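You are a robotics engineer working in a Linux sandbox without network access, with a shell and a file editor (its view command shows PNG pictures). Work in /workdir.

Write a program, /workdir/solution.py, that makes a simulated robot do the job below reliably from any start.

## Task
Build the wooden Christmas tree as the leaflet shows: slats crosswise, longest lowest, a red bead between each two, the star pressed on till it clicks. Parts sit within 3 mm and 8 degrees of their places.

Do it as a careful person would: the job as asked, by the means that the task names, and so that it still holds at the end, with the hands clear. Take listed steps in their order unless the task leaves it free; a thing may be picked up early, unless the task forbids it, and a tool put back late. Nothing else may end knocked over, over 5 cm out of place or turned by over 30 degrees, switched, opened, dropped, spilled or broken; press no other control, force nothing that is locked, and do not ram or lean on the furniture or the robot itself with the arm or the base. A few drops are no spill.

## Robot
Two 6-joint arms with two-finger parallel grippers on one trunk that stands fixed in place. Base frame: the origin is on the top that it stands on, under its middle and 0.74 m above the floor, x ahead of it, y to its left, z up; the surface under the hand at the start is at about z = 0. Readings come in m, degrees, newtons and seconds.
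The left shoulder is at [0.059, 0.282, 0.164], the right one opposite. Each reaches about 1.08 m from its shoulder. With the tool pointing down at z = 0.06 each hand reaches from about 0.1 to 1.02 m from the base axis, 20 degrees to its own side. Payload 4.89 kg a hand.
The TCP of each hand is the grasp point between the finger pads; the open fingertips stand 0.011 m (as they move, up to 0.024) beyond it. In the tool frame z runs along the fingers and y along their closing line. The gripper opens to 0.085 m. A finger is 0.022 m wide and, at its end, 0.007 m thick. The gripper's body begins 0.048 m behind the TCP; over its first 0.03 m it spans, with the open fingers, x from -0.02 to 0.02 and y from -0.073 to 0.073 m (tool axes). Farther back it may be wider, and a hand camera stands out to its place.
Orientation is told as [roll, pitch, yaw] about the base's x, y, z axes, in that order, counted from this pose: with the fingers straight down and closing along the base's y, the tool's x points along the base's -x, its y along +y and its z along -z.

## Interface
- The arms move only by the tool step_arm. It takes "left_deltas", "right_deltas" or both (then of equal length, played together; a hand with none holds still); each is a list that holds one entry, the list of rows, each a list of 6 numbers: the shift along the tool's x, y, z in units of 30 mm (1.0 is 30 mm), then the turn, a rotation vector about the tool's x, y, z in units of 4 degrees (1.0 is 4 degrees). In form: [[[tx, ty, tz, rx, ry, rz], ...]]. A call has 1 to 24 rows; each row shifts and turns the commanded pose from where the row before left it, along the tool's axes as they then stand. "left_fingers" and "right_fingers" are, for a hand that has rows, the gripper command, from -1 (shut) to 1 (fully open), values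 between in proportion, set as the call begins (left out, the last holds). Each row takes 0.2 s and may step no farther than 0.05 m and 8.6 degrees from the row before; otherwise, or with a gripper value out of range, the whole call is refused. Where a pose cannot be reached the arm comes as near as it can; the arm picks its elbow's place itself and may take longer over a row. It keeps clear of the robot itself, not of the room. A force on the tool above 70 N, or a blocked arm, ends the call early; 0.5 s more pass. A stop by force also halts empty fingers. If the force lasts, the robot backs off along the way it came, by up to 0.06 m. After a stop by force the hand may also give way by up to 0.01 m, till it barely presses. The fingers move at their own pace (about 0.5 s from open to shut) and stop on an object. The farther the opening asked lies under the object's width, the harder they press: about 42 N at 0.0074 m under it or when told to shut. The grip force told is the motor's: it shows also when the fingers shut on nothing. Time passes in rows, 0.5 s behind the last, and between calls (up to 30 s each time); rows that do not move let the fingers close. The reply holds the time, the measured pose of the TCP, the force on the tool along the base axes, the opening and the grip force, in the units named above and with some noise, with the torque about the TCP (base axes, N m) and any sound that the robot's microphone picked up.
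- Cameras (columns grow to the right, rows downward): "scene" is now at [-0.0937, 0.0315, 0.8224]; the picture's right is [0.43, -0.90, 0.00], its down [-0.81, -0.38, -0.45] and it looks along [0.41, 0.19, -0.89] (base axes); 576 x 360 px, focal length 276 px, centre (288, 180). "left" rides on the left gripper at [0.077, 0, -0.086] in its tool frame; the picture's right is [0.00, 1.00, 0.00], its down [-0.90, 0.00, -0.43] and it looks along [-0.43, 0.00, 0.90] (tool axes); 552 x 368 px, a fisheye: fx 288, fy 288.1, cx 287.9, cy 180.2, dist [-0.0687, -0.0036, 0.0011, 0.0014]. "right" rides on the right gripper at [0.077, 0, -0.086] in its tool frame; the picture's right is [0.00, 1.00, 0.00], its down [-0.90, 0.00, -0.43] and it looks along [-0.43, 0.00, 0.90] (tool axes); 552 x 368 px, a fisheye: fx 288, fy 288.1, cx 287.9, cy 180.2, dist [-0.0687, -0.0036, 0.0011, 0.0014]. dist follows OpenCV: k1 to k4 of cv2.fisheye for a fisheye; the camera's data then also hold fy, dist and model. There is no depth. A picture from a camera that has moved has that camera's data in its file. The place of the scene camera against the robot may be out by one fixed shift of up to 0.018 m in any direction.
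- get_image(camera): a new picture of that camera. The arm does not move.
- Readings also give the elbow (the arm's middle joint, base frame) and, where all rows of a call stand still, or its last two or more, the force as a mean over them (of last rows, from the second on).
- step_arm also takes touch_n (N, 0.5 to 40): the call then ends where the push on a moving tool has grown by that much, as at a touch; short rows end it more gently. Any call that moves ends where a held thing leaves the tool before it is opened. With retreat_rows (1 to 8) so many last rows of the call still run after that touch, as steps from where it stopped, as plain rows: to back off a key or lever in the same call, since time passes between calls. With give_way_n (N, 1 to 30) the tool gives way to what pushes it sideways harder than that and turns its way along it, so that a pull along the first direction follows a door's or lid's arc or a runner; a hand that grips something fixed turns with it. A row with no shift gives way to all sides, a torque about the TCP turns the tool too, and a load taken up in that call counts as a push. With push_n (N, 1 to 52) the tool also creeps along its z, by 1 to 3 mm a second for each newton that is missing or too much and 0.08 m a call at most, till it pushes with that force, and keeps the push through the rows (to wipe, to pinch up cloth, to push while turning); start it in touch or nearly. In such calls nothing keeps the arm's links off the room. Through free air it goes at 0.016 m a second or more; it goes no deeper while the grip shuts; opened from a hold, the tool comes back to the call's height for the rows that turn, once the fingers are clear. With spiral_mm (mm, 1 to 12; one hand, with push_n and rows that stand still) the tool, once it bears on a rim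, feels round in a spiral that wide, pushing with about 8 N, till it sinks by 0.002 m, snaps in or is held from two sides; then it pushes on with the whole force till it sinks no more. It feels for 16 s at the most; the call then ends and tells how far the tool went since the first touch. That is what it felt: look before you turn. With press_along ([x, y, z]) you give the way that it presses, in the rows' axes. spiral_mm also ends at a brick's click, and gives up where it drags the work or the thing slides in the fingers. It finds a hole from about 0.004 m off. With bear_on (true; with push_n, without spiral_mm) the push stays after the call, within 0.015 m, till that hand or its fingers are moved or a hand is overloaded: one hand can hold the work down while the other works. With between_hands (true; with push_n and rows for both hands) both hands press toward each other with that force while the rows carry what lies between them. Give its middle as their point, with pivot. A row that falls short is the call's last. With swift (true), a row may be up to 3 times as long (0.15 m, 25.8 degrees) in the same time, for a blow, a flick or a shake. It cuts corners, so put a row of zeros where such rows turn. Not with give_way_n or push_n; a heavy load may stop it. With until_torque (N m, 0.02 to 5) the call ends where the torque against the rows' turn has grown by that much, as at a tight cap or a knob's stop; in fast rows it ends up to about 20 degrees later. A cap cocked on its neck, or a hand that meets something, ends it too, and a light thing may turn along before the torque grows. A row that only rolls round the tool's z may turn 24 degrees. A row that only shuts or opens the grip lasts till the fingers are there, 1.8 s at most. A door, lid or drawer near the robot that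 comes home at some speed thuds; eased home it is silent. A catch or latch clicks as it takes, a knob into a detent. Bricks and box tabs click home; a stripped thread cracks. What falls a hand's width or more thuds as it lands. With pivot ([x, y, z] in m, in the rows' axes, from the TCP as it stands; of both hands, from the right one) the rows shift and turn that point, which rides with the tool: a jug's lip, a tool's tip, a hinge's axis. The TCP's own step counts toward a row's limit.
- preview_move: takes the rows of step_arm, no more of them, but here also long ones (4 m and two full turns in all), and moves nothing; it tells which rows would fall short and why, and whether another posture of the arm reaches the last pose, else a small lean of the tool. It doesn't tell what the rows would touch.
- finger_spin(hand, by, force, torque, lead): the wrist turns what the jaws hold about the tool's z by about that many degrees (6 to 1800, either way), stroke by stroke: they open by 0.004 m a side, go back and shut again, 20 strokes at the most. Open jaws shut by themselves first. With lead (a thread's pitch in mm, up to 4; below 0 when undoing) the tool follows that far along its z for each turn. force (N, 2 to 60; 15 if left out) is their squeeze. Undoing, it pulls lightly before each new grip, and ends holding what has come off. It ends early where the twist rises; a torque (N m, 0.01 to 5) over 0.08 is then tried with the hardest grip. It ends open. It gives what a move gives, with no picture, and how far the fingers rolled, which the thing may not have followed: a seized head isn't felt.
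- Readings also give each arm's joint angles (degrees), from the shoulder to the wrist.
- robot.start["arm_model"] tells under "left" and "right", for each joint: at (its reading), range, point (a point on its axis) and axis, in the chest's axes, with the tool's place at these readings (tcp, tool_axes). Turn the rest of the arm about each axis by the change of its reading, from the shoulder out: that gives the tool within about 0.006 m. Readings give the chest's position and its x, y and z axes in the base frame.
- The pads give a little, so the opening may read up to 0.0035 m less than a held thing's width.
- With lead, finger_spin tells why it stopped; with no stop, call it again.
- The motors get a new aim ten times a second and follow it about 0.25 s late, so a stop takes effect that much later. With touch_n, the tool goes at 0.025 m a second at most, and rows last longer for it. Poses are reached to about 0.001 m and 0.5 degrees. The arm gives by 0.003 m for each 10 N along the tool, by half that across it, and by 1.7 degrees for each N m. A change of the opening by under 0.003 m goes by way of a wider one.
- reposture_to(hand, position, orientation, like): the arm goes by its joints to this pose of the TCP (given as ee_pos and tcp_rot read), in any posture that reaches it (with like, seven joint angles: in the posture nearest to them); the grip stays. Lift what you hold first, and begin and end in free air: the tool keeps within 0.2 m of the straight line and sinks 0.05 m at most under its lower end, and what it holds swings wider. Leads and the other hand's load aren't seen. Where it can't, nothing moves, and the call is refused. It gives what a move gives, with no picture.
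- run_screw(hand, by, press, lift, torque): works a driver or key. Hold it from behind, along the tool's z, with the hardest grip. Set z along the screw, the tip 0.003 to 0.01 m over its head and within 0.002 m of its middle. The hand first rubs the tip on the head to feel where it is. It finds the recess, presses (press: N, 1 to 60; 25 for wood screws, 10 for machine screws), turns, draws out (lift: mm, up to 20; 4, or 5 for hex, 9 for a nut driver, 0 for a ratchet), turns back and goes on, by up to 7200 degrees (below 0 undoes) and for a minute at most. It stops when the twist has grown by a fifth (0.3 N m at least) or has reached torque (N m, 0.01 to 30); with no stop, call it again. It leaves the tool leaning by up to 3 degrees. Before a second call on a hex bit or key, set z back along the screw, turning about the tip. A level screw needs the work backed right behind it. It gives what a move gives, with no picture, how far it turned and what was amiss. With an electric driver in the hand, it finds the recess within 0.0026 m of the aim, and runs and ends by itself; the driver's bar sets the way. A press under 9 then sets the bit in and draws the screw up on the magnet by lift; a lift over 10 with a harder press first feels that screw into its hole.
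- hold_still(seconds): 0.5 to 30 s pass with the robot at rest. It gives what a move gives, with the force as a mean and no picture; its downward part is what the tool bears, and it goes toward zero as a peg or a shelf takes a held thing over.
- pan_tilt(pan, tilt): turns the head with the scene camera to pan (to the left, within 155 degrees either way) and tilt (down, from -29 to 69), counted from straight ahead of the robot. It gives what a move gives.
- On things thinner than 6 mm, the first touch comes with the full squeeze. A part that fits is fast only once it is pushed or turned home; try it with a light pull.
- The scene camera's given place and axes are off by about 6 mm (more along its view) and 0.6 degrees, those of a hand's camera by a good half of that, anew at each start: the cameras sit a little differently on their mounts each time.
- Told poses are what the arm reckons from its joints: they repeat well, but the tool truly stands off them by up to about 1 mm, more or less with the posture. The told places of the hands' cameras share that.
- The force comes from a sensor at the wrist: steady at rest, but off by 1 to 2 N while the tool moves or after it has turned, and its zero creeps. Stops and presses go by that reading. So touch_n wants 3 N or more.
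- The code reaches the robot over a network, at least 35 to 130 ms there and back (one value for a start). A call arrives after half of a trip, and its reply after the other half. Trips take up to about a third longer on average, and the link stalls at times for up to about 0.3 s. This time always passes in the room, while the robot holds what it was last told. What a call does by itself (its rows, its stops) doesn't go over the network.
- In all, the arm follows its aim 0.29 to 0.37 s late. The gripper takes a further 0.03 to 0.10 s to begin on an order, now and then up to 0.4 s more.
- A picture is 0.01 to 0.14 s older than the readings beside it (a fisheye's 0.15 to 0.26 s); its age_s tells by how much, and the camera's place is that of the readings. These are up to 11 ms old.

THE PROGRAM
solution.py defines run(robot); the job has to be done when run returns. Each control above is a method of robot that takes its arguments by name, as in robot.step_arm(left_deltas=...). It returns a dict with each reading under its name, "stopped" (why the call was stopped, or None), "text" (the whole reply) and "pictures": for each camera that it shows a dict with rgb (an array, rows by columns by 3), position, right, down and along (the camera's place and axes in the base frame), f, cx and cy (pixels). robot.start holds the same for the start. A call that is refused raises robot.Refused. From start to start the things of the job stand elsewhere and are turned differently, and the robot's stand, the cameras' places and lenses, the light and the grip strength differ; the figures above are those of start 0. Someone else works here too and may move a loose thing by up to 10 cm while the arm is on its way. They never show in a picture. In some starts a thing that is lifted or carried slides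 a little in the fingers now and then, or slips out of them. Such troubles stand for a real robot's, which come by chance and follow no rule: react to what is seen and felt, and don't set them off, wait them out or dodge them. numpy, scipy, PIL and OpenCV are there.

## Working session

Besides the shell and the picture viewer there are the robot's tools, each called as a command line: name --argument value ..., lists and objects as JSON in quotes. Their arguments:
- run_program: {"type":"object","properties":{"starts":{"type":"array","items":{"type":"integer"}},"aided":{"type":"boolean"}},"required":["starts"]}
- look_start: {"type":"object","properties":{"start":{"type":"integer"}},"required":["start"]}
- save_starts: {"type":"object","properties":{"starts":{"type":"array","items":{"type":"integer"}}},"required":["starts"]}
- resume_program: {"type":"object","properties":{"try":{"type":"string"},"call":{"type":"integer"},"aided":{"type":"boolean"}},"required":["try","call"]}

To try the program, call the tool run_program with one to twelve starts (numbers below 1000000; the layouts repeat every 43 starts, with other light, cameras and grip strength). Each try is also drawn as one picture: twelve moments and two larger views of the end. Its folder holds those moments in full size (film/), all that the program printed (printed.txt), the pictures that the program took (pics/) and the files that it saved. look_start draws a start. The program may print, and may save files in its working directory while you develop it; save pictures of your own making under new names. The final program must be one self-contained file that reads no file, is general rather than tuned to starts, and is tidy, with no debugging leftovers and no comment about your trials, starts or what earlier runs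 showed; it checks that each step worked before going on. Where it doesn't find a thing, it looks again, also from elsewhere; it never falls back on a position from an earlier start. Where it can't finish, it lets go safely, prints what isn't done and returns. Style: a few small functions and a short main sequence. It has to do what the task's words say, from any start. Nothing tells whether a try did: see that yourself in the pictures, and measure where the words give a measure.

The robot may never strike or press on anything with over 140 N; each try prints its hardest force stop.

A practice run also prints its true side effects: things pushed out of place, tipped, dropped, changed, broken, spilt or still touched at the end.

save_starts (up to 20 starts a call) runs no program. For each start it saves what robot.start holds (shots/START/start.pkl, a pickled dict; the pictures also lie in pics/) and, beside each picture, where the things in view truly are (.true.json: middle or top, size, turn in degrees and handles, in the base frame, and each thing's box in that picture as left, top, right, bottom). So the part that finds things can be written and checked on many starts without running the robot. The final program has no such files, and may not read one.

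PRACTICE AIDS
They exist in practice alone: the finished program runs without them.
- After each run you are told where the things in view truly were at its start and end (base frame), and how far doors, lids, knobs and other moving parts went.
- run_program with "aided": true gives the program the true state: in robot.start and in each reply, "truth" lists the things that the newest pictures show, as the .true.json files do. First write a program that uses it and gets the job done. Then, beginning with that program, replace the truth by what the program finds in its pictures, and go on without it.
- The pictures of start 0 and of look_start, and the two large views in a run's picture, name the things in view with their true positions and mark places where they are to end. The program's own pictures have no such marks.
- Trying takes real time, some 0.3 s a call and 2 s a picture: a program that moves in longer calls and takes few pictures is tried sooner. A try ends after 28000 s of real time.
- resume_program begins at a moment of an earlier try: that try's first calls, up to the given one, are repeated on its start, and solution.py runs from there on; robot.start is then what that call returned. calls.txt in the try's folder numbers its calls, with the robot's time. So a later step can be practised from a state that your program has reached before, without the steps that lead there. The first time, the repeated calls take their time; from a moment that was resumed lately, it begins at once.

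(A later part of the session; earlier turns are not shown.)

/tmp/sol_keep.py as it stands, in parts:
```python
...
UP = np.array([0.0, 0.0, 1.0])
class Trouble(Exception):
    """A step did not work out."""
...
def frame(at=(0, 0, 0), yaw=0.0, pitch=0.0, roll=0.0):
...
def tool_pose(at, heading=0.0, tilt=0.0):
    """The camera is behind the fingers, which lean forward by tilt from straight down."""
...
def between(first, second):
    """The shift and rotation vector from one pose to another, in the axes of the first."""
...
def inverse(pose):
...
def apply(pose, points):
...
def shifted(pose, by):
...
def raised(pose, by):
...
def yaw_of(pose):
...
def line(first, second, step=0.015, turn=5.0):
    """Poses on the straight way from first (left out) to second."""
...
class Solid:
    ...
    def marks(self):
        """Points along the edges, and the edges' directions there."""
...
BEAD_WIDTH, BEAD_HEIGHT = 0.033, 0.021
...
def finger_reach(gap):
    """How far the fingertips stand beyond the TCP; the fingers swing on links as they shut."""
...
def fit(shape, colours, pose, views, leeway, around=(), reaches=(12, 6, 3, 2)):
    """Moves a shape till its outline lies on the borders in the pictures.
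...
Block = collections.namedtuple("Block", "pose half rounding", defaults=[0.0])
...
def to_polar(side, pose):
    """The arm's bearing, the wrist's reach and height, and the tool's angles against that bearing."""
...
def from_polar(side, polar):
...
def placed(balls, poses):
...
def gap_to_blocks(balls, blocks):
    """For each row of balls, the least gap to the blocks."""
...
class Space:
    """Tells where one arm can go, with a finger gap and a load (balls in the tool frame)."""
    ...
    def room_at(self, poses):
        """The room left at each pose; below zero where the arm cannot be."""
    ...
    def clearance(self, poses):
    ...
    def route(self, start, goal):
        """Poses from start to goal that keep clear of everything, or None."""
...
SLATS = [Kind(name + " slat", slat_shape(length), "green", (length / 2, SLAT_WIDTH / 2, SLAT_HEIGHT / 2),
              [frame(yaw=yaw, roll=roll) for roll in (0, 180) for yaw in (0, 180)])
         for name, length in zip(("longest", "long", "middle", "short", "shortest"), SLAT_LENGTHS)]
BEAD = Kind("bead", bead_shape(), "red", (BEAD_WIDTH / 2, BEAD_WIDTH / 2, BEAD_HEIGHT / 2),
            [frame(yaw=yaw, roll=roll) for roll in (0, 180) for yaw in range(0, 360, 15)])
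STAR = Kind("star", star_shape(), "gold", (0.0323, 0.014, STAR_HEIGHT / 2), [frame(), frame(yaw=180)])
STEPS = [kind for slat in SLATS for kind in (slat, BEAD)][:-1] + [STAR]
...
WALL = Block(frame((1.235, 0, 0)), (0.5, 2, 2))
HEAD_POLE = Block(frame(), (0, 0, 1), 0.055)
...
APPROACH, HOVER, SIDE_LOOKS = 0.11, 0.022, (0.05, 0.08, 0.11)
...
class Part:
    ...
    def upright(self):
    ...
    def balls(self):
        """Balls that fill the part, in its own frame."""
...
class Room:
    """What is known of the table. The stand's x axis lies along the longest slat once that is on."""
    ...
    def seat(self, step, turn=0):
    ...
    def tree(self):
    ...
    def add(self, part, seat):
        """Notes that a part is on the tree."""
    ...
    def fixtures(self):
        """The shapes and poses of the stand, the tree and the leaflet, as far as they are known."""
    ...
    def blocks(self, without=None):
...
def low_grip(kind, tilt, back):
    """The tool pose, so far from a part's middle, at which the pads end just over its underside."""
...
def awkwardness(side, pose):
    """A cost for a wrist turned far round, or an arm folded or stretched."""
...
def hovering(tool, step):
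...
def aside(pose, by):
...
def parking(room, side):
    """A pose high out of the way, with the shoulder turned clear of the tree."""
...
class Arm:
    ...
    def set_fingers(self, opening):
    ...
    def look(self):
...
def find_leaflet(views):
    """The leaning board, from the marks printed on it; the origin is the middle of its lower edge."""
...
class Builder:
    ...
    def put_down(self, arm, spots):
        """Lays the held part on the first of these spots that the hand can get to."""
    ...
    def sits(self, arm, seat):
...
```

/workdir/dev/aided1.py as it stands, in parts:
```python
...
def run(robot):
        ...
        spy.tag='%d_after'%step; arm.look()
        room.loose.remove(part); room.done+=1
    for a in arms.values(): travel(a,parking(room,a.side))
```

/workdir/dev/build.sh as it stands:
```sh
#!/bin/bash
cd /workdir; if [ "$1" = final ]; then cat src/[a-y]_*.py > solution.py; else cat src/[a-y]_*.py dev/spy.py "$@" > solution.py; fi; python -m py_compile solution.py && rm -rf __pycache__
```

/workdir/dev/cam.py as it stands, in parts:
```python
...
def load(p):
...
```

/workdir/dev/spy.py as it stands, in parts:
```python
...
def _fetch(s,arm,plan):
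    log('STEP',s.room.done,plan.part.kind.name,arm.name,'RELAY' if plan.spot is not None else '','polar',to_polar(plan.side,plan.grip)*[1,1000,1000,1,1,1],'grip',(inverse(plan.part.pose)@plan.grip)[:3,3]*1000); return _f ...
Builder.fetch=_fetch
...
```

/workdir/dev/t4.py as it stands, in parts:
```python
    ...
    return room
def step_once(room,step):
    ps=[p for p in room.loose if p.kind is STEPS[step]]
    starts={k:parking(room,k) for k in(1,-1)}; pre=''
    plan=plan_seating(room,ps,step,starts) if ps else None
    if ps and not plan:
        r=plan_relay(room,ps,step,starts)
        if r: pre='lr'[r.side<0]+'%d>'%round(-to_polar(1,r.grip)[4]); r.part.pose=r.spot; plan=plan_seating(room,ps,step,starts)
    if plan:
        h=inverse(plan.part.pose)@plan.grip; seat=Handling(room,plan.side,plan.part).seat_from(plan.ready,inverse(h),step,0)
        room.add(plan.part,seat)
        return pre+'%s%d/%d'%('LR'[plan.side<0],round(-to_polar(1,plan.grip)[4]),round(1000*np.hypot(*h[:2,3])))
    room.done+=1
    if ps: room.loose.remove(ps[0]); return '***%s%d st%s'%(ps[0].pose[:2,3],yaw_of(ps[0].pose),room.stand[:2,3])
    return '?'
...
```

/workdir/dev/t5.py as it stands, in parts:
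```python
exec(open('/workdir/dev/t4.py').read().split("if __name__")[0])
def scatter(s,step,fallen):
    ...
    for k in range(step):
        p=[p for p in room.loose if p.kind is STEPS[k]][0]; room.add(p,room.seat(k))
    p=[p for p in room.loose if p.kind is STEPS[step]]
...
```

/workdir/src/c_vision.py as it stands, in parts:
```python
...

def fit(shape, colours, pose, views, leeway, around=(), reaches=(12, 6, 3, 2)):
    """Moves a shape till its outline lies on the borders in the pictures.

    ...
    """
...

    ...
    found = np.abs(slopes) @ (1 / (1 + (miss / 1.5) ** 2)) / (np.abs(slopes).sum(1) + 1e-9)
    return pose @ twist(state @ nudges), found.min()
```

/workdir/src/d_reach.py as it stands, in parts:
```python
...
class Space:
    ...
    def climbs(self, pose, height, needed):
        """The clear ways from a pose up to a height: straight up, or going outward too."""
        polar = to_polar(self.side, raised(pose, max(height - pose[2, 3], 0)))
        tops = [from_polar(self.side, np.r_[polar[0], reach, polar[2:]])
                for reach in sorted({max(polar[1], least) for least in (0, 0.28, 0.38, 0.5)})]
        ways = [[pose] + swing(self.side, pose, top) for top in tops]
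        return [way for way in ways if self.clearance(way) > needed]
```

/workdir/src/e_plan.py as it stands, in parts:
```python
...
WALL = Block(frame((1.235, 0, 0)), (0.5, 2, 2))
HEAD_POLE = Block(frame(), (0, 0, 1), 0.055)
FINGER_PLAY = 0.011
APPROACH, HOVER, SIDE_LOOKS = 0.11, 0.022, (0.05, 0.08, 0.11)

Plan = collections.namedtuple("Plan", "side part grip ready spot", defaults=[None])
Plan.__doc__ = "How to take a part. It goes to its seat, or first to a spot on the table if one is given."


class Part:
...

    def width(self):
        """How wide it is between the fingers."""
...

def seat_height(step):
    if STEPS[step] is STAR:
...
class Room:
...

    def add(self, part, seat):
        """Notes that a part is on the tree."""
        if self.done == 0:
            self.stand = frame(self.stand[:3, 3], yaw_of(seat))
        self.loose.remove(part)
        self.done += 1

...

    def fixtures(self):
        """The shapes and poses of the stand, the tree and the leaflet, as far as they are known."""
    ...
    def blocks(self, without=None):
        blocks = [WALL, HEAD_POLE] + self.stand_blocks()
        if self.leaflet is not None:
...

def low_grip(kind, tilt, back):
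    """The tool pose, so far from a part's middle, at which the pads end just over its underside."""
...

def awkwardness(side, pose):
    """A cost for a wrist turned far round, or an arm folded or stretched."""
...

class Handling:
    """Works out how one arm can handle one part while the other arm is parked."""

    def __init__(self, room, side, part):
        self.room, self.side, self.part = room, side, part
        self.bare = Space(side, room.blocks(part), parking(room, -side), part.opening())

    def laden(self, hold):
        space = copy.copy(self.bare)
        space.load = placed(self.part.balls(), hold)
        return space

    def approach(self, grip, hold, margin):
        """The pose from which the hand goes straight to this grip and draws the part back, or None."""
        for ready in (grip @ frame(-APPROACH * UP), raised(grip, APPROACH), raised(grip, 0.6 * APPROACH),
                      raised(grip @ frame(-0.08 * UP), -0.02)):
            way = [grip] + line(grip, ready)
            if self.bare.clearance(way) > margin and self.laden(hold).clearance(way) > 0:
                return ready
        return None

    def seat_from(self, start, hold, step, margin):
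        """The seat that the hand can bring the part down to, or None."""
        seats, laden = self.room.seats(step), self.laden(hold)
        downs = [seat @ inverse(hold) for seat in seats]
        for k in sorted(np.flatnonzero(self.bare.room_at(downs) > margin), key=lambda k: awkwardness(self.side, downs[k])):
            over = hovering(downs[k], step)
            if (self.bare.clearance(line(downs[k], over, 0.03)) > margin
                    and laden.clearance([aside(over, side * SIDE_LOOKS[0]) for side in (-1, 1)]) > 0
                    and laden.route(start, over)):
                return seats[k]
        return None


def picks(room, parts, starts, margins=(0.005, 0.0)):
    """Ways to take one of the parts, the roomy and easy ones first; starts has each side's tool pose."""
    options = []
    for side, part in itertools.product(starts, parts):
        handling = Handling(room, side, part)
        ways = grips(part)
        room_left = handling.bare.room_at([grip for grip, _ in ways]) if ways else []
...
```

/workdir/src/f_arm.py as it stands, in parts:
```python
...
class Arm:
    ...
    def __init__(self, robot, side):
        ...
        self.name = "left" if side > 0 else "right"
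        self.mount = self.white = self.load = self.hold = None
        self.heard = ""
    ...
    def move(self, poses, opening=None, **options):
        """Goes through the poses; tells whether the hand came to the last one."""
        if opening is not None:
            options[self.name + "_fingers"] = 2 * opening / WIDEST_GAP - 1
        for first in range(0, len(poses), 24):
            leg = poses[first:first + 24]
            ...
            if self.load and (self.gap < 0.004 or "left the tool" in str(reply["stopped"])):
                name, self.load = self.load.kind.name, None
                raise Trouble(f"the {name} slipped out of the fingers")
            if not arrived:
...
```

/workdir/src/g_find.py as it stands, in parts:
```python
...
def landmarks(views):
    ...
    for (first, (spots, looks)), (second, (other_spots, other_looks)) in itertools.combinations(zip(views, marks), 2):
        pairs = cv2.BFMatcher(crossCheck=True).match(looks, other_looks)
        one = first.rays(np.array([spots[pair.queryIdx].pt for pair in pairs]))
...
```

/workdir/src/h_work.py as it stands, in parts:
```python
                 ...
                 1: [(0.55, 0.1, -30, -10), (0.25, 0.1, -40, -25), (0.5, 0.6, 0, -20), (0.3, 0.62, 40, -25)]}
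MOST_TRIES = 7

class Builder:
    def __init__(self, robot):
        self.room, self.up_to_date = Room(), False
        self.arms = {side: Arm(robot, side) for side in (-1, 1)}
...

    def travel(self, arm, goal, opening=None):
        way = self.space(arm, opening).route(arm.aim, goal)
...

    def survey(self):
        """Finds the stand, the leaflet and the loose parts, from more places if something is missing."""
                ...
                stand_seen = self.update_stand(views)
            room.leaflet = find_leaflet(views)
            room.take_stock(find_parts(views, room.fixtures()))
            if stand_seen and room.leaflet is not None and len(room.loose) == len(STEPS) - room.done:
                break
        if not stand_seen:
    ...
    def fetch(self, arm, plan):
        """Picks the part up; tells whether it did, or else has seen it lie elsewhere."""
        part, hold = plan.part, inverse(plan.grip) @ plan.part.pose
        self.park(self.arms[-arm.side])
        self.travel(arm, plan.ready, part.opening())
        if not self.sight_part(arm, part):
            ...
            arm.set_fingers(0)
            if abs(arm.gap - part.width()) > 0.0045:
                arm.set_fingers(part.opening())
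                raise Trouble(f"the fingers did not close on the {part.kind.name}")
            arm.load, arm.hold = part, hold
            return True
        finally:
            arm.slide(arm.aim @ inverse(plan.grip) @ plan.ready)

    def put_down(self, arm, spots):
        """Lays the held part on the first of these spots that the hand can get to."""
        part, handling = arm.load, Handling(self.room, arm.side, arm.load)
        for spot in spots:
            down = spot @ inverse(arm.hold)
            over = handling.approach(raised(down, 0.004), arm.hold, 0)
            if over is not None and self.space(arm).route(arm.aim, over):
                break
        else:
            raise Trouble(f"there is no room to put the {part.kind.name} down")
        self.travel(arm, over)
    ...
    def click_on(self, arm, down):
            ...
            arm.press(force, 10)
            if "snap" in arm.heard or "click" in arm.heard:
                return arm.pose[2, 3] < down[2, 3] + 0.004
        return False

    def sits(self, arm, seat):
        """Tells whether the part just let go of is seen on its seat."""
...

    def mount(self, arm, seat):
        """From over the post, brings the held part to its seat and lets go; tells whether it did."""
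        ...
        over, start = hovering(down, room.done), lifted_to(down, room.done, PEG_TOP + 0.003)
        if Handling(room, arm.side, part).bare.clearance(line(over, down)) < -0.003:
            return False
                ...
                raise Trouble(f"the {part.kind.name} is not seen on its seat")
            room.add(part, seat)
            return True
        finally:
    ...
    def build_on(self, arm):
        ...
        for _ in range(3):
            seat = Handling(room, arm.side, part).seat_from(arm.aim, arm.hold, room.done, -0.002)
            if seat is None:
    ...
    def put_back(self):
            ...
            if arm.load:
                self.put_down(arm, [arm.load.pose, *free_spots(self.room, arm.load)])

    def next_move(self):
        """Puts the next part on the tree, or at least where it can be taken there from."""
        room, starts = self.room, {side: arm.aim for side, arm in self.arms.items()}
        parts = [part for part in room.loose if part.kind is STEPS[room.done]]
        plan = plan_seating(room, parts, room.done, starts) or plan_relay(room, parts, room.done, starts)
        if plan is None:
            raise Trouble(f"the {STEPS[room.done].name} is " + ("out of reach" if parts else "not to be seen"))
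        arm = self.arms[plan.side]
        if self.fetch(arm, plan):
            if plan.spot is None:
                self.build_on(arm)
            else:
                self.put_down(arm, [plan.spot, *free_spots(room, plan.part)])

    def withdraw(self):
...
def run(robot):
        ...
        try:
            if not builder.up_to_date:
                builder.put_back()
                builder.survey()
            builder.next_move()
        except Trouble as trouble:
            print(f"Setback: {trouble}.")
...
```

View /tmp/o.png

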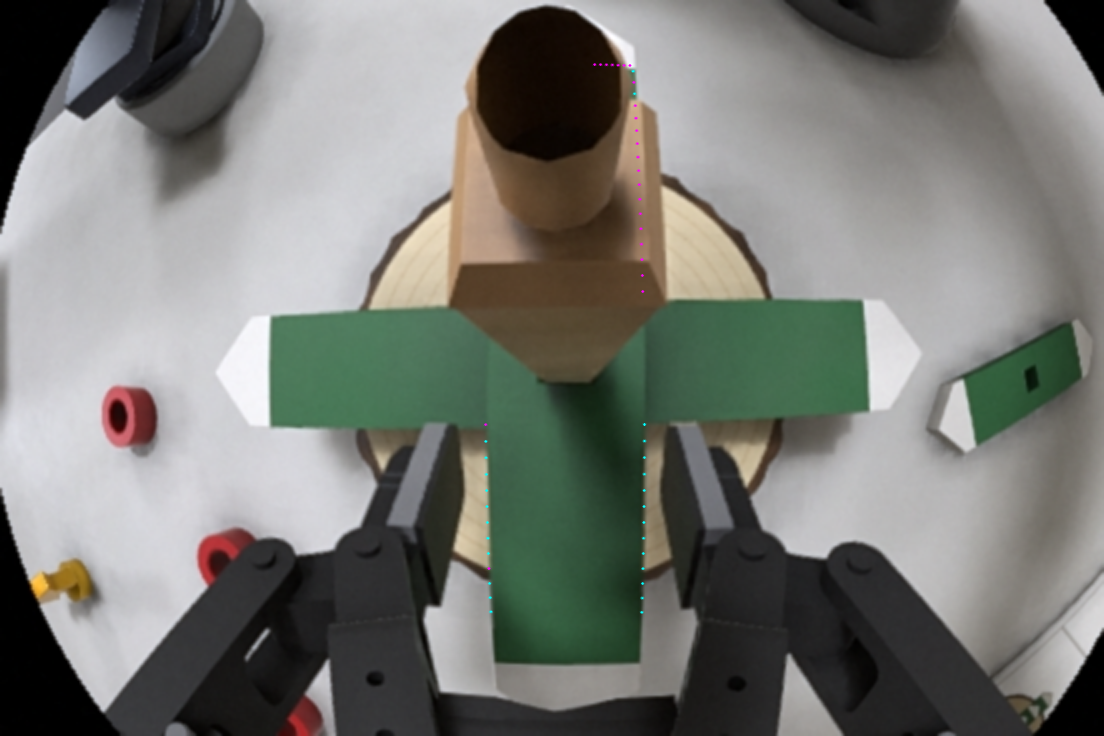

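```bash
cd /workdir; cat > dev/ed.py <<'EOF'
def sub(p,*pairs):
    s=open(p).read()
    for a,b in pairs:
        assert s.count(a)==1,(p,a,s.count(a))
        s=s.replace(a,b)
    open(p,'w').write(s)
def cut(p,a,b,new):
    s=open(p).read(); i=s.index(a); j=s.index(b,i) if b else len(s); open(p,'w').write(s[:i]+new+s[j:])
A,B,C,D,P,F,G,H=[__import__('glob').glob('/workdir/src/%s_*.py'%c)[0] for c in 'abcdefgh']
EOF
python - <<'EOF'
exec(open('dev/ed.py').read())
sub(P,('HEAD_POLE = ','WALL_DECORATION = Block(frame((0.81, -0.44, 0.66)), (0.2, 0.34, 0.26))\nHEAD_POLE = '),
('[WALL, HEAD_POLE]','[WALL, WALL_DECORATION, HEAD_POLE]'),
('FINGER_PLAY = 0.011\n',''),
('''Plan = collections.namedtuple("Plan", "side part grip ready spot", defaults=[None])
Plan.__doc__ = "How to take a part. It goes to its seat, or first to a spot on the table if one is given."
''','''Grip = collections.namedtuple("Grip", "pose opening cost")
Plan = collections.namedtuple("Plan", "side part grip ready spots", defaults=[()])
Plan.__doc__ = "How to take a part. It goes to its seat or, if spots on the table are given, to one of them."
'''))
cut(P,'    def width(self)','def seat_height','''    def points(self):
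        return apply(self.pose, np.vstack([solid.marks()[0] for solid in self.kind.shape]))

    def rest(self):
        """Its pose, lying as it does, over the origin of the table."""
        return shifted(self.pose, -np.r_[self.pose[:2, 3], self.points()[:, 2].min()])


''')
cut(P,'def low_grip','def awkwardness','''def low_grip(tilt, back, width):
    """The tool pose that leans towards the origin from so far off, with the pads ending just over it."""
    lean = np.radians(tilt)
    height = 0.002 + finger_reach(width) * np.cos(lean) + 0.011 * abs(np.sin(lean))
    return tool_pose((-np.copysign(back, tilt), 0, height), 0, tilt)


def seating_grips(part):
    """Grips for an upright part. Leaning and holding it off its middle lets the post pass the hand."""
    kind, width = part.kind, 2 * part.kind.half[1]
    if kind is STAR:
        ways = [Grip(tool_pose(0.046 * UP, 0, tilt), 0.034, abs(tilt) * 3) for tilt in (0, 15, -15, 30)]
    elif kind is BEAD:
        ways = [Grip(low_grip(tilt, 0.011, width), width + 0.011, tilt) for tilt in (20, 30, 40)]
    else:
        ways = [Grip(low_grip(tilt, back, width), width + 0.011, abs(tilt - 20) * 1.5 + 1000 * back)
                for back in (*np.arange(0.01, kind.half[0] - 0.03, 0.012), kind.half[0] - 0.022)
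                for tilt in (0, 10, 20, 30, 40, 46, -15, -30, -45, -55)]
    beds = [part.pose @ turn @ frame(-kind.half[2] * UP) for turn in kind.turns]
    return [way._replace(pose=bed @ way.pose) for bed in beds if bed[2, 2] > 0.99 for way in ways]


def righting_grips(part):
    """Grips for a fallen bead or star, which a quarter turn about the closing line then stands up."""
    if part.kind in SLATS or abs(part.pose[2, 2]) > 0.3 or (part.kind is STAR and abs(part.pose[2, 0]) > 0.2):
        return []
    up, back, width = (0.0165, 0.005, 2 * STAR.half[0]) if part.kind is STAR else (0, 0.0155, BEAD_WIDTH)
    bed = frame((*apply(part.pose, up * UP)[:2], part.points()[:, 2].min()), yaw_of(part.pose @ frame(pitch=-90)))
    return [Grip(bed @ frame(yaw=yaw) @ low_grip(tilt, back, width), width + 0.015, 0)
            for yaw in (0, 180) for tilt in (-55, -46, -38, 36, 45)]


def sure_grips(part):
    return seating_grips(part) + righting_grips(part)


def rough_grips(part):
    """Grips from any side that merely catch the part, however it lies."""
    points, ways = part.points(), []
    span = part.kind.half[0] - 0.02 if part.kind in SLATS else 0
    for spot in apply(part.pose, np.linspace((-span, 0, 0), (span, 0, 0), 5 if span else 1)):
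        floor = points[np.linalg.norm(points - spot, axis=1) < 0.045, 2].min()
        for heading, tilt in itertools.product(range(0, 360, 15), (0, 25, 45, -25, -45, -55)):
            pose = frame((*spot[:2], floor), heading) @ low_grip(tilt, abs(tilt) / 5000, 0.035)
            x, y, z = apply(inverse(pose), points).T
            caught = y[(np.abs(x) < 0.013) & (z < finger_reach(0.035))]
            if len(caught) and np.ptp(caught) < (0.056 if span else 0.075):
                opening = round(np.ptp(caught) + 0.012, 2) - 0.005 * (np.ptp(caught) > 0.073)
                ways.append(Grip(aside(pose, (caught.min() + caught.max()) / 2), opening, 2000 * opening))
    return ways


''')
cut(P,'class Handling','@@@','') if False else None
cut(P,'class Handling',None,'''class Handling:
    """Works out how one arm can handle one part while the other arm is parked."""

    def __init__(self, room, side, part, opening):
        self.room, self.side, self.part = room, side, part
        self.bare = Space(side, room.blocks(part), parking(room, -side), opening)

    def laden(self, hold):
        space = copy.copy(self.bare)
        space.load = placed(self.part.balls(), hold)
        return space

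    def approach(self, grip, hold, margin):
        """The pose from which the hand goes straight to this grip and draws the part back, or None."""
        laden, back = self.laden(hold), grip @ frame(-0.08 * UP)
        at_first = min(laden.clearance([grip]) - 0.001, 0)
        for ready in (grip @ frame(-APPROACH * UP), raised(grip, APPROACH), raised(grip, 0.6 * APPROACH),
                      raised(back, -0.02), raised(back, -0.035)):
            way = [grip] + line(grip, ready)
            if self.bare.clearance(way) > margin and laden.clearance(way) > at_first and laden.clearance([ready]) > 0:
                return ready
        return None

    def seat_from(self, start, hold, step, margin):
        """The seat that the hand can bring the part down to, or None."""
        seats, laden = self.room.seats(step), self.laden(hold)
        downs = [seat @ inverse(hold) for seat in seats]
        roomy = np.flatnonzero(self.bare.room_at(downs) > margin)
        for k in sorted(roomy, key=lambda k: awkwardness(self.side, downs[k])):
            over = hovering(downs[k], step)
            if (self.bare.clearance(line(downs[k], over, 0.03)) > margin
                    and laden.clearance([aside(over, side * SIDE_LOOKS[0]) for side in (-1, 1)]) > 0
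                    and laden.route(start, over)):
                return seats[k]
        return None

    def landings(self, start, hold, spots, margin):
        """Those of the spots on which the hand can lay the part, each with the pose that it comes from."""
        downs = np.array(spots).reshape(-1, 4, 4) @ inverse(hold)
        for k in np.flatnonzero(self.bare.room_at(downs) > margin)[:60]:
            over = self.approach(raised(downs[k], 0.004), hold, margin)
            if over is not None and self.laden(hold).route(start, over):
                yield spots[k], over


def picks(room, parts, grips_of, starts, margins):
    """Ways to take one of the parts, the roomy and easy ones first; starts has each side's tool pose."""
    options = []
    for part in parts:
        grips = sorted(grips_of(part), key=lambda grip: grip.opening)
        for opening, alike in itertools.groupby(grips, lambda grip: grip.opening):
            alike = list(alike)
            for handling in (Handling(room, side, part, opening) for side in starts):
                options += [(grip.cost + awkwardness(handling.side, grip.pose), free, handling, grip)
                            for grip, free in zip(alike, handling.bare.room_at([grip.pose for grip in alike]))
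                            if free > min(margins)]
    for margin in margins:
        for _, free, handling, grip in sorted(options, key=lambda option: option[0]):
            if free > margin:
                yield handling, grip, inverse(grip.pose) @ handling.part.pose, margin


def plan_seating(room, parts, step, starts, margins=(0.005, 0.0)):
    """How to bring one of the parts to the seat of this step in one go, or None."""
    for handling, grip, hold, margin in picks(room, parts, seating_grips, starts, margins):
        if handling.bare.room_at([seat @ inverse(hold) for seat in room.seats(step)]).max() > margin:
            ready = handling.approach(grip.pose, hold, margin)
            if ready is not None and handling.bare.route(starts[handling.side], ready):
                if handling.seat_from(ready, hold, step, margin) is not None:
                    return Plan(handling.side, handling.part, grip, ready)
    return None


def free_spots(room, part, rests, plenty=0.04):
    """Poses for a part on bare table. Those with plenty of room come first, and of them the nearest."""
    spots = np.array([frame((x, y, 0), yaw) @ rest for x in np.arange(0.28, 0.58, 0.07)
                      for y in np.arange(-0.35, 0.5, 0.07) for yaw in range(0, 360, 45) for rest in rests])
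    gaps = gap_to_blocks(placed(part.balls(), spots), room.blocks(part))
    order = np.argsort(np.linalg.norm(spots[:, :3, 3] - part.pose[:3, 3], axis=1) - 10 * np.minimum(gaps, plenty))
    return list(spots[order[gaps[order] > 0.025]])


def upright_rests(kind):
    return [frame(kind.half[2] * UP, roll=roll) for roll in ((0,) if kind is STAR else (0, 180))]


def plan_relay(room, parts, step, starts):
    """How to put one of the parts down upright at a place from which it can be seated, or None."""
    spots = {part: free_spots(room, part, upright_rests(part.kind)) for part in parts}
    parked = {side: parking(room, side) for side in starts}
    for handling, grip, hold, margin in itertools.islice(picks(room, parts, sure_grips, starts, (0.005, 0.0)), 40):
        part, ready = handling.part, handling.approach(grip.pose, hold, margin)
        if ready is not None and handling.bare.route(starts[handling.side], ready):
            for spot, _ in handling.landings(ready, hold, spots[part], 0.006):
                later, laid = copy.copy(room), Part(part.kind, spot)
                later.loose = [laid if other is part else other for other in room.loose]
                if plan_seating(later, [laid], step, parked, (0.005,)):
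                    return Plan(handling.side, part, grip, ready, [spot])
                spots[part] = [other for other in spots[part] if other is not spot]
    return None


def plan_rescue(room, parts, starts):
    """How to get one of the parts out into the open, lying as it does, or None."""
    spots = {part: free_spots(room, part, [part.rest()], 0.13) for part in parts}
    for handling, grip, hold, margin in picks(room, parts, rough_grips, starts, (0.006, 0.002, -0.003)):
        ready = handling.approach(grip.pose, hold, margin)
        if ready is not None and handling.bare.route(starts[handling.side], ready):
            for spot, _ in handling.landings(ready, hold, spots[handling.part], 0.006):
                return Plan(handling.side, handling.part, grip, ready, [spot])
    return None
''')
sub(D,('''straight up, or going outward too."""''','''straight up, or going outward or inward too."""'''),
('''        tops = [from_polar(self.side, np.r_[polar[0], reach, polar[2:]])
                for reach in sorted({max(polar[1], least) for least in (0, 0.28, 0.38, 0.5)})]
''','''        reaches = sorted({max(polar[1], least) for least in (0, 0.28, 0.38, 0.5)}) + [max(polar[1] - 0.12, 0.2)]
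        tops = [from_polar(self.side, np.r_[polar[0], reach, polar[2:]]) for reach in reaches]
'''))
sub(F,('self.mount = self.white = self.load = self.hold = None','self.mount = self.white = self.load = self.hold = self.opening = None'),
('''        if opening is not None:
            options[''','''        if opening is not None:
            self.opening = opening or self.opening
            options['''),
('''                name, self.load = self.load.kind.name, None
''','''                name = self.load.kind.name
                self.set_fingers(self.opening)
'''))
sub(C,('reaches=(12, 6, 3, 2)):','reaches=(12, 6, 3, 2), judge=np.min):'),('found.min()','judge(found)'))
sub(G,('''        pairs = cv2.BFMatcher''','''        if looks is None or other_looks is None:
            continue
        pairs = cv2.BFMatcher'''))
sub(H,('''            room.leaflet = find_leaflet(views)
''','''            leaflet = find_leaflet(views)
            room.leaflet = room.leaflet if leaflet is None else leaflet
'''),
('''        part, hold = plan.part, inverse(plan.grip) @ plan.part.pose
''','''        part, hold = plan.part, inverse(plan.grip.pose) @ plan.part.pose
'''),
('self.travel(arm, plan.ready, part.opening())','self.travel(arm, plan.ready, plan.grip.opening)'),
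('''            if abs(arm.gap - part.width()) > 0.0045:
                arm.set_fingers(part.opening())
''','''            if not 0.008 < arm.gap < plan.grip.opening - 0.003:
                arm.set_fingers(arm.opening)
'''),
('inverse(plan.grip) @ plan.ready','inverse(plan.grip.pose) @ plan.ready'),
('''        part, handling = arm.load, Handling(self.room, arm.side, arm.load)
        for spot in spots:
            down = spot @ inverse(arm.hold)
            over = handling.approach(raised(down, 0.004), arm.hold, 0)
            if over is not None and self.space(arm).route(arm.aim, over):
                break
        else:
''','''        part = arm.load
        spots = [*spots, *free_spots(self.room, part, [part.rest()])]
        spot, over = next(self.handling(arm).landings(arm.aim, arm.hold, spots, 0), (None, None))
        if spot is None:
'''),
('''the first of these spots that the hand can get to."""''','''the first of these spots that the hand can get to, or else on some other."""'''),
('''        arm.set_fingers(part.opening())
        part.pose = landed
''','''        arm.set_fingers(arm.opening)
        part.pose = landed
'''),
('''    def travel(self''','''    def handling(self, arm):
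        return Handling(self.room, arm.side, arm.load, arm.opening)

    def travel(self'''),
('Handling(room, arm.side, part).bare','self.handling(arm).bare'),
('Handling(room, arm.side, part).seat_from','self.handling(arm).seat_from'),
('''            arm.set_fingers(part.opening())
            if not self.sits(arm, seat):''','''            arm.set_fingers(arm.opening)
            if not self.sits(seat, [arm.look()]):'''),
('[arm.load.pose, *free_spots(self.room, arm.load)]','[arm.load.pose]'),
('''        plan = plan_seating(room, parts, room.done, starts) or plan_relay(room, parts, room.done, starts)
''','''        plan = (plan_seating(room, parts, room.done, starts) or plan_relay(room, parts, room.done, starts)
                or plan_rescue(room, parts, starts))
'''),
('''            if plan.spot is None:
                self.build_on(arm)
            else:
                self.put_down(arm, [plan.spot, *free_spots(room, plan.part)])
''','''            if plan.spots:
                self.put_down(arm, plan.spots)
            else:
                self.build_on(arm)
'''))
cut(H,'    def sits','    def mount','''    def sits(self, seat, views):
        """Tells whether the pictures show the part of the present step on this seat."""
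        kind = STEPS[self.room.done]
        leeway = (0.002, 0.002, 0.005, 2, 2, 0 if kind is BEAD else 4)
        pose, found = fit(kind.shape, [kind.colour], seat, views, leeway, self.room.fixtures(), judge=np.mean)
        error = between(seat, pose)
        return found > 0.35 and np.linalg.norm(error[:3]) < 0.005 and np.linalg.norm(error[3:]) < 8

''')
sub('dev/t4.py',('''        if r: pre='lr'[r.side<0]+'%d>'%round(-to_polar(1,r.grip)[4]); r.part.pose=r.spot; plan''','''        if not r:
            r=plan_rescue(room,ps,starts)
            if r: pre='!'+'lr'[r.side<0]+'%d>'%round(-to_polar(1,r.grip.pose)[4]); r.part.pose=r.spots[0]; plan=plan_seating(room,ps,step,starts); r=None if plan else plan_relay(room,ps,step,starts)
        if r: pre+='lr'[r.side<0]+'%d>'%round(-to_polar(1,r.grip.pose)[4]); r.part.pose=r.spots[0]; plan'''),
("@plan.grip; seat=Handling(room,plan.side,plan.part)","@plan.grip.pose; seat=Handling(room,plan.side,plan.part,plan.grip.opening)"),("to_polar(1,plan.grip)","to_polar(1,plan.grip.pose)"),("return '***","return pre+'***"))
EOF
export OMP_NUM_THREADS=1; python dev/t4.py $(seq 0 9) > /tmp/o0 & python dev/t4.py $(seq 10 19) > /tmp/o1; wait; cat /tmp/o0 /tmp/o1
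```

```text
0 R40/10   R40/11   l46>L20/46 R40/11   L46/10   R30/11   L10/10   R20/11   R0/10    R0/0     10.5s
1 L30/22   R40/11   L46/10   L40/11   L20/22   L30/11   R20/10   R20/11   L20/10   L0/0     2.0s
2 R40/10   R40/11   L-45/10  R40/11   L20/22   R30/11   L20/10   R20/11   R20/10   L0/0     1.8s
3 L30/22   L40/11   L40/10   R40/11   L20/22   R30/11   R20/10   L20/11   R10/10   R0/0     1.9s
4 L30/22   L40/11   L46/78   L40/11   L20/22   R30/11   L10/10   R20/11   L20/10   R0/0     1.6s
5 R30/22   R40/11   L30/22   R40/11   R30/10   R30/11   R20/10   R20/11   R20/10   R0/0     1.4s
6 L30/22   R40/11   R30/22   L40/11   L20/22   L30/11   R20/10   R20/11   R20/10   L0/0     1.8s
7 R40/10   L40/11   L-55/34  R40/11   L20/22   R30/11   L20/10   R20/11   R20/10   R0/0     2.2s
8 L30/22   R40/11   L30/22   L40/11   R30/22   L30/11   L10/10   R20/11   L20/10   R0/0     1.6s
9 L30/22   R40/11   R30/22   R40/11   L20/22   R30/11   R20/10   L20/11   L20/10   L0/0     1.8s
10 R30/22   R40/11   L46/46   R40/11   L20/22   R30/11   L20/10   R20/11   L20/10   L0/0     1.5s
11 L30/22   L40/11   L-45/10  R40/11   L20/22   R30/11   R20/10   R20/11   L20/10   L0/0     1.8s
12 L30/22   L40/11   L-55/22  L40/11   L20/22   R30/11   L10/10   R20/11   R20/10   L0/0     1.9s
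13 L30/22   R40/11   L30/22   R40/11   L20/22   R30/11   L20/10   R20/11   R20/10   L0/0     1.7s
14 R30/22   R40/11   L46/78   R40/11   L20/22   R30/11   R20/10   R20/11   R20/10   L0/0     1.4s
15 L30/22   R40/11   L-30/34  R40/11   L20/22   R30/11   L20/10   R20/11   R20/10   L0/0     1.7s
16 L30/22   L40/11   L-55/10  R40/11   L20/22   L30/11   R20/10   R20/11   L20/10   R0/0     1.7s
17 L30/22   L40/11   L40/10   L40/11   L20/22   L30/11   L20/10   L20/11   R20/10   R0/0     1.9s
18 R30/22   L40/11   L-55/22  R40/11   L20/22   R30/11   L20/10   R20/11   R0/10    L0/0     2.3s
19 L30/22   R40/11   L30/22   R40/11   L20/22   R30/11   R20/10   L20/11   R20/10   R0/0     1.7s
```

```bash
cd /workdir; export OMP_NUM_THREADS=1; (python dev/t5.py 3 1 0 30; python dev/t5.py 7 0 30 60) > /tmp/o0 & (python dev/t5.py 9 1 0 30; python dev/t5.py 6 0 30 60) > /tmp/o1; wait; paste /tmp/o0 /tmp/o1 | expand -t 75
```

```text
0 [0.18 0.41] d0.204 !l-55>l36>L40/11 0.8s                                 0 [0.18 0.41] d0.203 !r-55>***[0.28 0.49]-12 st[0.13 0.21] 2.9s
1 [0.39 0.27] d0.135 l-55>L40/11 0.4s                                      1 [0.39 0.27] d0.134 !l-55>***[0.28 0.42]-33 st[0.34 0.15] 0.7s
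2 [0.39 0.16] d0.179 r36>R40/11 0.4s                                       2 [0.39 0.16] d0.179 r36>L0/0 0.4s
3 [0.31 0.09] d0.110 r36>L40/11 0.5s                                       3 [ 0.36 -0.15] d0.305 r-55>R0/0 0.2s
4 [0.27 0.12] d0.103 !r25>r-55>L40/11 0.6s                                 4 [ 0.46 -0.1 ] d0.266 l-38>L0/0 0.4s
5 [0.39 0.3 ] d0.182 !l-45>r-55>L40/11 0.7s                                5 [ 0.21 -0.07] d0.232 !r-25>r-55>R0/0 0.6s
6 [0.41 0.3 ] d0.154 !l-55>r36>L40/11 0.7s                                 6 [0.41 0.3 ] d0.154 l-46>L0/0 0.2s
7 [0.13 0.09] d0.151 !l-45>r-55>L40/11 0.5s                                7 [0.13 0.09] d0.150 !l0>r-55>L0/0 0.4s
8 [ 0.08 -0.13] d0.329 !r0>r-55>L40/11 0.8s                                8 [ 0.08 -0.13] d0.329 r-55>R0/0 0.3s
9 [0.27 0.16] d0.127 !r-25>l36>L40/11 0.7s                                 9 [0.49 0.29] d0.198 l36>L-15/0 0.3s
10 [0.15 0.02] d0.199 !l-55>r-46>L40/11 0.5s                               10 [0.15 0.02] d0.198 !l-25>r-46>R0/0 0.7s
11 [0.32 0.41] d0.205 l-55>L40/11 0.4s                                     11 [0.32 0.41] d0.204 !l-55>l-55>L-15/0 0.5s
12 [0.46 0.39] d0.267 l-55>L40/11 0.5s                                     12 [0.35 0.31] d0.157 !l-55>***[0.28 0.42]-33 st[0.35 0.15] 0.4s
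13 [ 0.55 -0.19] d0.537 l36>L40/11 0.5s                                    13 [ 0.55 -0.19] d0.537 !l25>r36>R0/0 1.9s
14 [0.38 0.01] d0.181 l-55>R40/11 0.3s                                     14 [0.38 0.01] d0.181 l-55>L0/0 0.2s
15 [0.18 0.25] d0.113 ***[0.18 0.25]89 st[0.26 0.17] 0.1s                  15 [ 0.38 -0.05] d0.248 r-46>L0/0 0.3s
16 [0.3 0.3] d0.131 !l-55>l-55>L40/11 0.6s                                 16 [0.3 0.3] d0.131 ***[0.3 0.3]-84 st[0.39 0.2 ] 0.1s
17 [ 0.21 -0.21] d0.342 r-55>L40/11 0.5s                                   17 [ 0.21 -0.21] d0.341 l36>R0/0 0.3s
18 [ 0.25 -0.03] d0.182 l36>L40/11 0.5s                                    18 [ 0.25 -0.03] d0.182 r36>L0/0 0.3s
19 [0.33 0.23] d0.160 !l-45>l-55>L40/11 0.6s                               19 [0.33 0.23] d0.159 l-46>L0/0 0.3s
20 [0.06 0.08] d0.156 !l-55>r-55>L40/11 0.6s                               20 [0.06 0.08] d0.156 ***[0.06 0.08]-131 st[0.13 0.21] 0.1s
21 [0.4  0.38] d0.233 !l-25>r36>R40/11 0.8s                                21 [0.4  0.38] d0.233 l-55>L0/0 0.3s
22 [0.16 0.1 ] d0.119 !r25>r36>R40/11 0.7s                                 22 [0.29 0.39] d0.196 !l-45>***[0.28 0.49]74 st[0.22 0.21] 0.2s
23 [0.05 0.22] d0.354 l-46>L40/11 0.4s                                     23 [0.05 0.22] d0.354 l-55>L0/0 0.3s
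24 [ 0.51 -0.02] d0.223 r36>R40/11 0.3s                                    24 [ 0.51 -0.02] d0.223 r36>L0/0 0.2s
25 [0.47 0.28] d0.210 l36>R40/11 0.4s                                      25 [0.47 0.28] d0.210 l-55>L0/0 0.3s
26 [ 0.14 -0.31] d0.537 !r-55>l45>L40/11 0.6s                              26 [ 0.14 -0.31] d0.537 r-55>R0/0 0.3s
27 [0.45 0.27] d0.222 r36>R40/11 0.5s                                      27 [0.45 0.27] d0.222 !l0>l-55>L0/0 0.6s
28 [0.16 0.09] d0.183 r-55>L40/11 0.5s                                     28 [0.16 0.09] d0.182 !r0>***[ 0.28 -0.21]-72 st[0.34 0.07] 0.8s
29 [0.47 0.02] d0.131 !r45>l36>L40/11 0.7s                                 29 [0.47 0.02] d0.131 !l-25>***[ 0.56 -0.07]-138 st[0.39 0.12] 0.6s
30 [0.17 0.1 ] d0.149 R20/11 0.1s                                          30 [ 0.67 -0.01] d0.382 L20/10 0.1s
31 [0.4  0.06] d0.172 R20/11 0.1s                                          31 [0.35 0.32] d0.124 L0/43 0.1s
32 [ 0.25 -0.12] d0.291 L20/11 0.1s                                        32 [0.45 0.05] d0.138 R20/10 0.1s
33 [0.34 0.19] d0.104 R40/11 0.1s                                          33 [0.43 0.26] d0.151 R20/10 0.1s
34 [ 0.27 -0.03] d0.189 R20/11 0.1s                                        34 [0.17 0.02] d0.171 L10/10 0.1s
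35 [0.08 0.28] d0.206 L40/11 0.1s                                          35 [0.08 0.28] d0.206 !l-55>L20/10 0.7s
36 [0.23 0.16] d0.172 R20/11 0.1s                                          36 [0.23 0.16] d0.172 R20/10 0.1s
37 [0.53 0.01] d0.152 R20/11 0.1s                                          37 [0.53 0.01] d0.152 R20/10 0.1s
38 [0.35 0.27] d0.137 L20/11 0.1s                                          38 [ 0.54 -0.04] d0.288 L20/10 0.1s
39 [ 0.42 -0.05] d0.134 R20/11 0.1s                                        39 [ 0.26 -0.1 ] d0.219 R20/10 0.1s
40 [0.19 0.13] d0.104 R20/11 0.1s                                          40 [0.34 0.3 ] d0.226 R0/10 0.2s
41 [0.16 0.19] d0.189 R20/11 0.1s                                          41 [0.16 0.19] d0.189 L-15/10 0.2s
42 [0.26 0.05] d0.163 R20/11 0.1s                                          42 [0.26 0.05] d0.163 R20/10 0.1s
43 [0.43 0.26] d0.109 L40/11 0.1s                                          43 [0.28 0.34] d0.218 L20/10 0.1s
44 [0.41 0.32] d0.178 L20/11 0.1s                                          44 [0.41 0.26] d0.114 !l-25>L20/10 0.4s
45 [0.26 0.03] d0.116 R20/11 0.1s                                          45 [0.2 0.2] d0.151 R10/10 0.1s
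46 [0.35 0.33] d0.198 R20/11 0.1s                                          46 [0.35 0.33] d0.198 R20/10 0.1s
47 [0.16 0.17] d0.102 L30/11 0.1s                                          47 [0.14 0.05] d0.163 R20/10 0.1s
48 [0.29 0.28] d0.208 L20/11 0.1s                                          48 [0.29 0.28] d0.208 R0/10 0.1s
49 [0.47 0.33] d0.225 L20/11 0.1s                                          49 [0.47 0.33] d0.224 L20/10 0.1s
50 [ 0.41 -0.08] d0.231 R20/11 0.1s                                        50 [0.11 0.1 ] d0.203 L20/10 0.1s
51 [0.22 0.11] d0.128 R20/11 0.1s                                          51 [0.15 0.08] d0.204 L10/10 0.1s
52 [0.22 0.19] d0.130 L20/11 0.2s                                          52 [0.22 0.19] d0.129 R10/34 0.1s
53 [0.29 0.15] d0.122 R20/11 0.1s                                          53 [0.14 0.1 ] d0.220 L0/10 0.1s
54 [0.13 0.13] d0.149 R30/11 0.1s                                          54 [0.13 0.13] d0.149 R20/22 0.1s
55 [ 0.38 -0.28] d0.464 L20/11 0.1s                                        55 [ 0.38 -0.28] d0.464 R10/10 0.1s
56 [0.27 0.25] d0.137 R40/11 0.2s                                          56 [0.19 0.22] d0.202 L20/10 0.1s
57 [0.22 0.02] d0.188 L20/11 0.1s                                          57 [0.45 0.19] d0.127 L30/43 0.1s
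58 [0.2 0.1] d0.119 R30/11 0.1s                                            58 [ 0.27 -0.01] d0.153 R20/10 0.1s
59 [0.24 0.32] d0.284 L20/11 0.1s                                          59 [0.24 0.32] d0.284 L20/10 0.1s
```

```bash
cd /workdir; python - <<'EOF'
exec(open('dev/ed.py').read())
cut(P,'def upright_rests',None,'''def plan_relay(room, parts, step, starts, rough=False):
    """How to put one of the parts down where it can be seated from, or None.

    A sure grip sets it upright. A rough one only gets it out into the open, for a sure grip to follow.
    """
    spots, parked = {}, {side: parking(room, side) for side in starts}
    for part in parts:
        rests = [frame(part.kind.half[2] * UP, roll=roll) for roll in ((0,) if part.kind is STAR else (0, 180))]
        as_it_lies = rough and part.kind not in SLATS
        spots[part] = free_spots(room, part, [part.rest()] if as_it_lies else rests, 0.13 if rough else 0.04)
    ways = picks(room, parts, rough_grips if rough else sure_grips, starts, (0.005, 0.0, -0.003)[:2 + rough])
    for handling, grip, hold, margin in itertools.islice(ways, 80):
        part, ready = handling.part, handling.approach(grip.pose, hold, margin)
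        if ready is None or not handling.bare.route(starts[handling.side], ready):
            continue
        for spot, _ in itertools.islice(handling.landings(ready, hold, spots[part], 0.006), 12):
            later, laid = copy.copy(room), Part(part.kind, spot)
            later.loose = [laid if other is part else other for other in room.loose]
            if plan_seating(later, [laid], step, parked, (0.005,)) or (rough and plan_relay(later, [laid], step, parked)):
                return Plan(handling.side, part, grip, ready, [spot])
            spots[part] = [other for other in spots[part] if other is not spot]
    return None


def plan_move(room, starts):
    """The next thing to do for the present step, or None."""
    parts = [part for part in room.loose if part.kind is STEPS[room.done]]
    return (plan_seating(room, parts, room.done, starts) or plan_relay(room, parts, room.done, starts)
            or plan_relay(room, parts, room.done, starts, rough=True))
''')
sub(P,('''    def add(self, part, seat):
        """Notes that a part is on the tree."""''','''    def add(self, seat):
        """Notes that the part of the present step is on the tree."""'''),
('''        self.loose.remove(part)
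''',''),
('''    def fixtures(self):''','''    def missing(self):
        """The kinds of which fewer lie about than are still to be put on."""
        wanted = STEPS[self.done:]
        for part in self.loose:
            wanted.remove(part.kind)
        return wanted

    def fixtures(self):'''))
sub(H,('''            room.add(part, seat)
''','''            room.loose.remove(part)
            room.add(seat)
'''),
('''            if stand_seen and room.leaflet is not None and len(room.loose) == len(STEPS) - room.done:
''','''            if stand_seen and STEPS[room.done] in room.missing():
                self.check_seat(views)
            if stand_seen and room.leaflet is not None and not room.missing():
'''),
('''    def survey(self):''','''    def check_seat(self, views):
        """Notes the present step as done if its part has come to sit on the tree."""
        room = self.room
        if STEPS[room.done] is not STAR or self.clicked:
            for seat in (room.seat(room.done, turn) for turn in ((0,) if room.done else (0, 90))):
                if self.sits(seat, views):
                    return room.add(seat)

    def survey(self):'''),
('self.room, self.up_to_date = Room(), False','self.room, self.up_to_date, self.clicked = Room(), False, False'),
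('''            if "snap" in arm.heard or "click" in arm.heard:
                return arm.pose[2, 3] < down[2, 3] + 0.004
        return False
''','''            self.clicked = "snap" in arm.heard or "click" in arm.heard
            if self.clicked:
                break
        return self.clicked
'''),
('''            if not builder.up_to_date:
                builder.put_back()
                builder.survey()
            builder.next_move()
''','''            if builder.up_to_date:
                builder.next_move()
            else:
                builder.put_back()
                builder.survey()
'''),('MOST_TRIES = 7','MOST_TRIES = 14'))
cut(H,'        room, starts = self.room, {side: arm.aim','        arm = self.arms[plan.side]','''        room, kind = self.room, STEPS[self.room.done]
        plan = plan_move(room, {side: arm.aim for side, arm in self.arms.items()})
        if plan is None:
            raise Trouble(f"the {kind.name} is " + ("not to be seen" if kind in room.missing() else "out of reach"))
''')
cut('dev/t4.py','def step_once',"if __name__",'''def step_once(room,step):
    starts={k:parking(room,k) for k in(1,-1)}; pre=''
    for k in range(4):
        plan=plan_move(room,starts)
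        if not plan: break
        h=inverse(plan.part.pose)@plan.grip.pose; tilt=round(-to_polar(1,plan.grip.pose)[4])
        if plan.spots: pre+='%s%d>'%('lr'[plan.side<0],tilt); plan.part.pose=plan.spots[0]; continue
        room.add(Handling(room,plan.side,plan.part,plan.grip.opening).seat_from(plan.ready,inverse(h),step,0)); room.loose.remove(plan.part)
        return pre+'%s%d/%d'%('LR'[plan.side<0],tilt,round(1000*np.hypot(*h[:2,3])))
    ps=[p for p in room.loose if p.kind is STEPS[step]]; room.done+=1
    if ps: room.loose.remove(ps[0]); return pre+'***%s%d st%s'%(ps[0].pose[:2,3],yaw_of(ps[0].pose),room.stand[:2,3])
    return '?'
''')
sub('dev/t5.py',("room.add(p,room.seat(k))","room.loose.remove(p); room.add(room.seat(k))"))
sub('dev/spy.py',("'RELAY' if plan.spot is not None else ''","'RELAY %s'%(plan.spots[0][:2,3]*1000) if plan.spots else '','open %.0f'%(1000*plan.grip.opening)"),
("to_polar(plan.side,plan.grip)","to_polar(plan.side,plan.grip.pose)"),("@plan.grip)[:3,3]","@plan.grip.pose)[:3,3]"))
EOF
cat > dev/drop.py <<'EOF'

DROP_P,DROP_T=0.55,(1.5,7.5)
_rng=None; _step=Spy.step_arm; _dropped=set(); _due=[None]
def _step_arm(s,**k):
    global _rng
    if _rng is None: _rng=np.random.default_rng(int(abs(s.start['left_ee_pos'][0])*1e4)+int(s.start['pictures']['left']['rgb'].sum()))
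    h='left' if 'left_deltas' in k else 'right'; arm=[a for a in B.arms.values() if a.name==h][0]
    if not arm.load: _due[0]=None; s.t0=None; return _step(s,**k)
    if s.t0 is None:
        s.t0=s.read['time']
        if B.room.done not in _dropped:
            _dropped.add(B.room.done)
            if _rng.random()<(1 if B.room.done==9 else DROP_P): _due[0]=s.t0+_rng.uniform(*DROP_T)
    rows=k[h+'_deltas'][0]
    if _due[0] is None or 'touch_n' in k or 'push_n' in k or s.read['time']+0.2*len(rows)+0.5<_due[0]: return _step(s,**k)
    n=int(np.clip((_due[0]-s.read['time'])/0.2,1,len(rows))); _due[0]=None
    _step(s,**{h+'_deltas':[rows[:n]]}); log('DROP',arm.load.kind.name,(np.array(s.read[h+'_ee_pos'])*1000).round())
    _step(s,**{h+'_deltas':[[[0]*6]*2],h+'_fingers':float(np.clip(2*(arm.gap+0.012)/0.085-1,-1,1))})
    r=dict(_step(s,**{h+'_deltas':[[[0]*6]*2]})); r['stopped']='the held thing left the tool'
    return r
Spy.step_arm=_step_arm
EOF
export OMP_NUM_THREADS=1; (python dev/t5.py 3 1 0 30) > /tmp/o0 & (python dev/t5.py 9 1 0 30) > /tmp/o1; wait; paste /tmp/o0 /tmp/o1 | expand -t 75 | grep -E '\*\*\*|[0-9][0-9]\.[0-9]s|[3-9]\.[0-9]s'; dev/build.sh dev/drop.py
```

```text
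0 [0.18 0.41] d0.204 l-55>l36>L40/11 1.3s                                  0 [0.18 0.41] d0.203 r-55>r-38>R0/0 5.2s
15 [0.18 0.25] d0.113 ***[0.18 0.25]89 st[0.26 0.17] 0.1s                  15 [ 0.38 -0.05] d0.248 r-46>L0/0 0.3s
16 [0.3 0.3] d0.131 l-55>l-55>L40/11 1.1s                                  16 [0.3 0.3] d0.131 ***[0.3 0.3]-84 st[0.39 0.2 ] 0.1s
20 [0.06 0.08] d0.156 l-55>r-55>L40/11 1.0s                                20 [0.06 0.08] d0.156 ***[0.06 0.08]-131 st[0.13 0.21] 0.1s
```

```bash
cd /workdir; python - <<'EOF'
exec(open('dev/ed.py').read())
sub(H,('if stand_seen and STEPS[room.done] in room.missing():','if stand_seen and any(kind is STEPS[room.done] for kind in room.missing()):'))
EOF
dev/build.sh dev/drop.py
```

```text
(no output)
```

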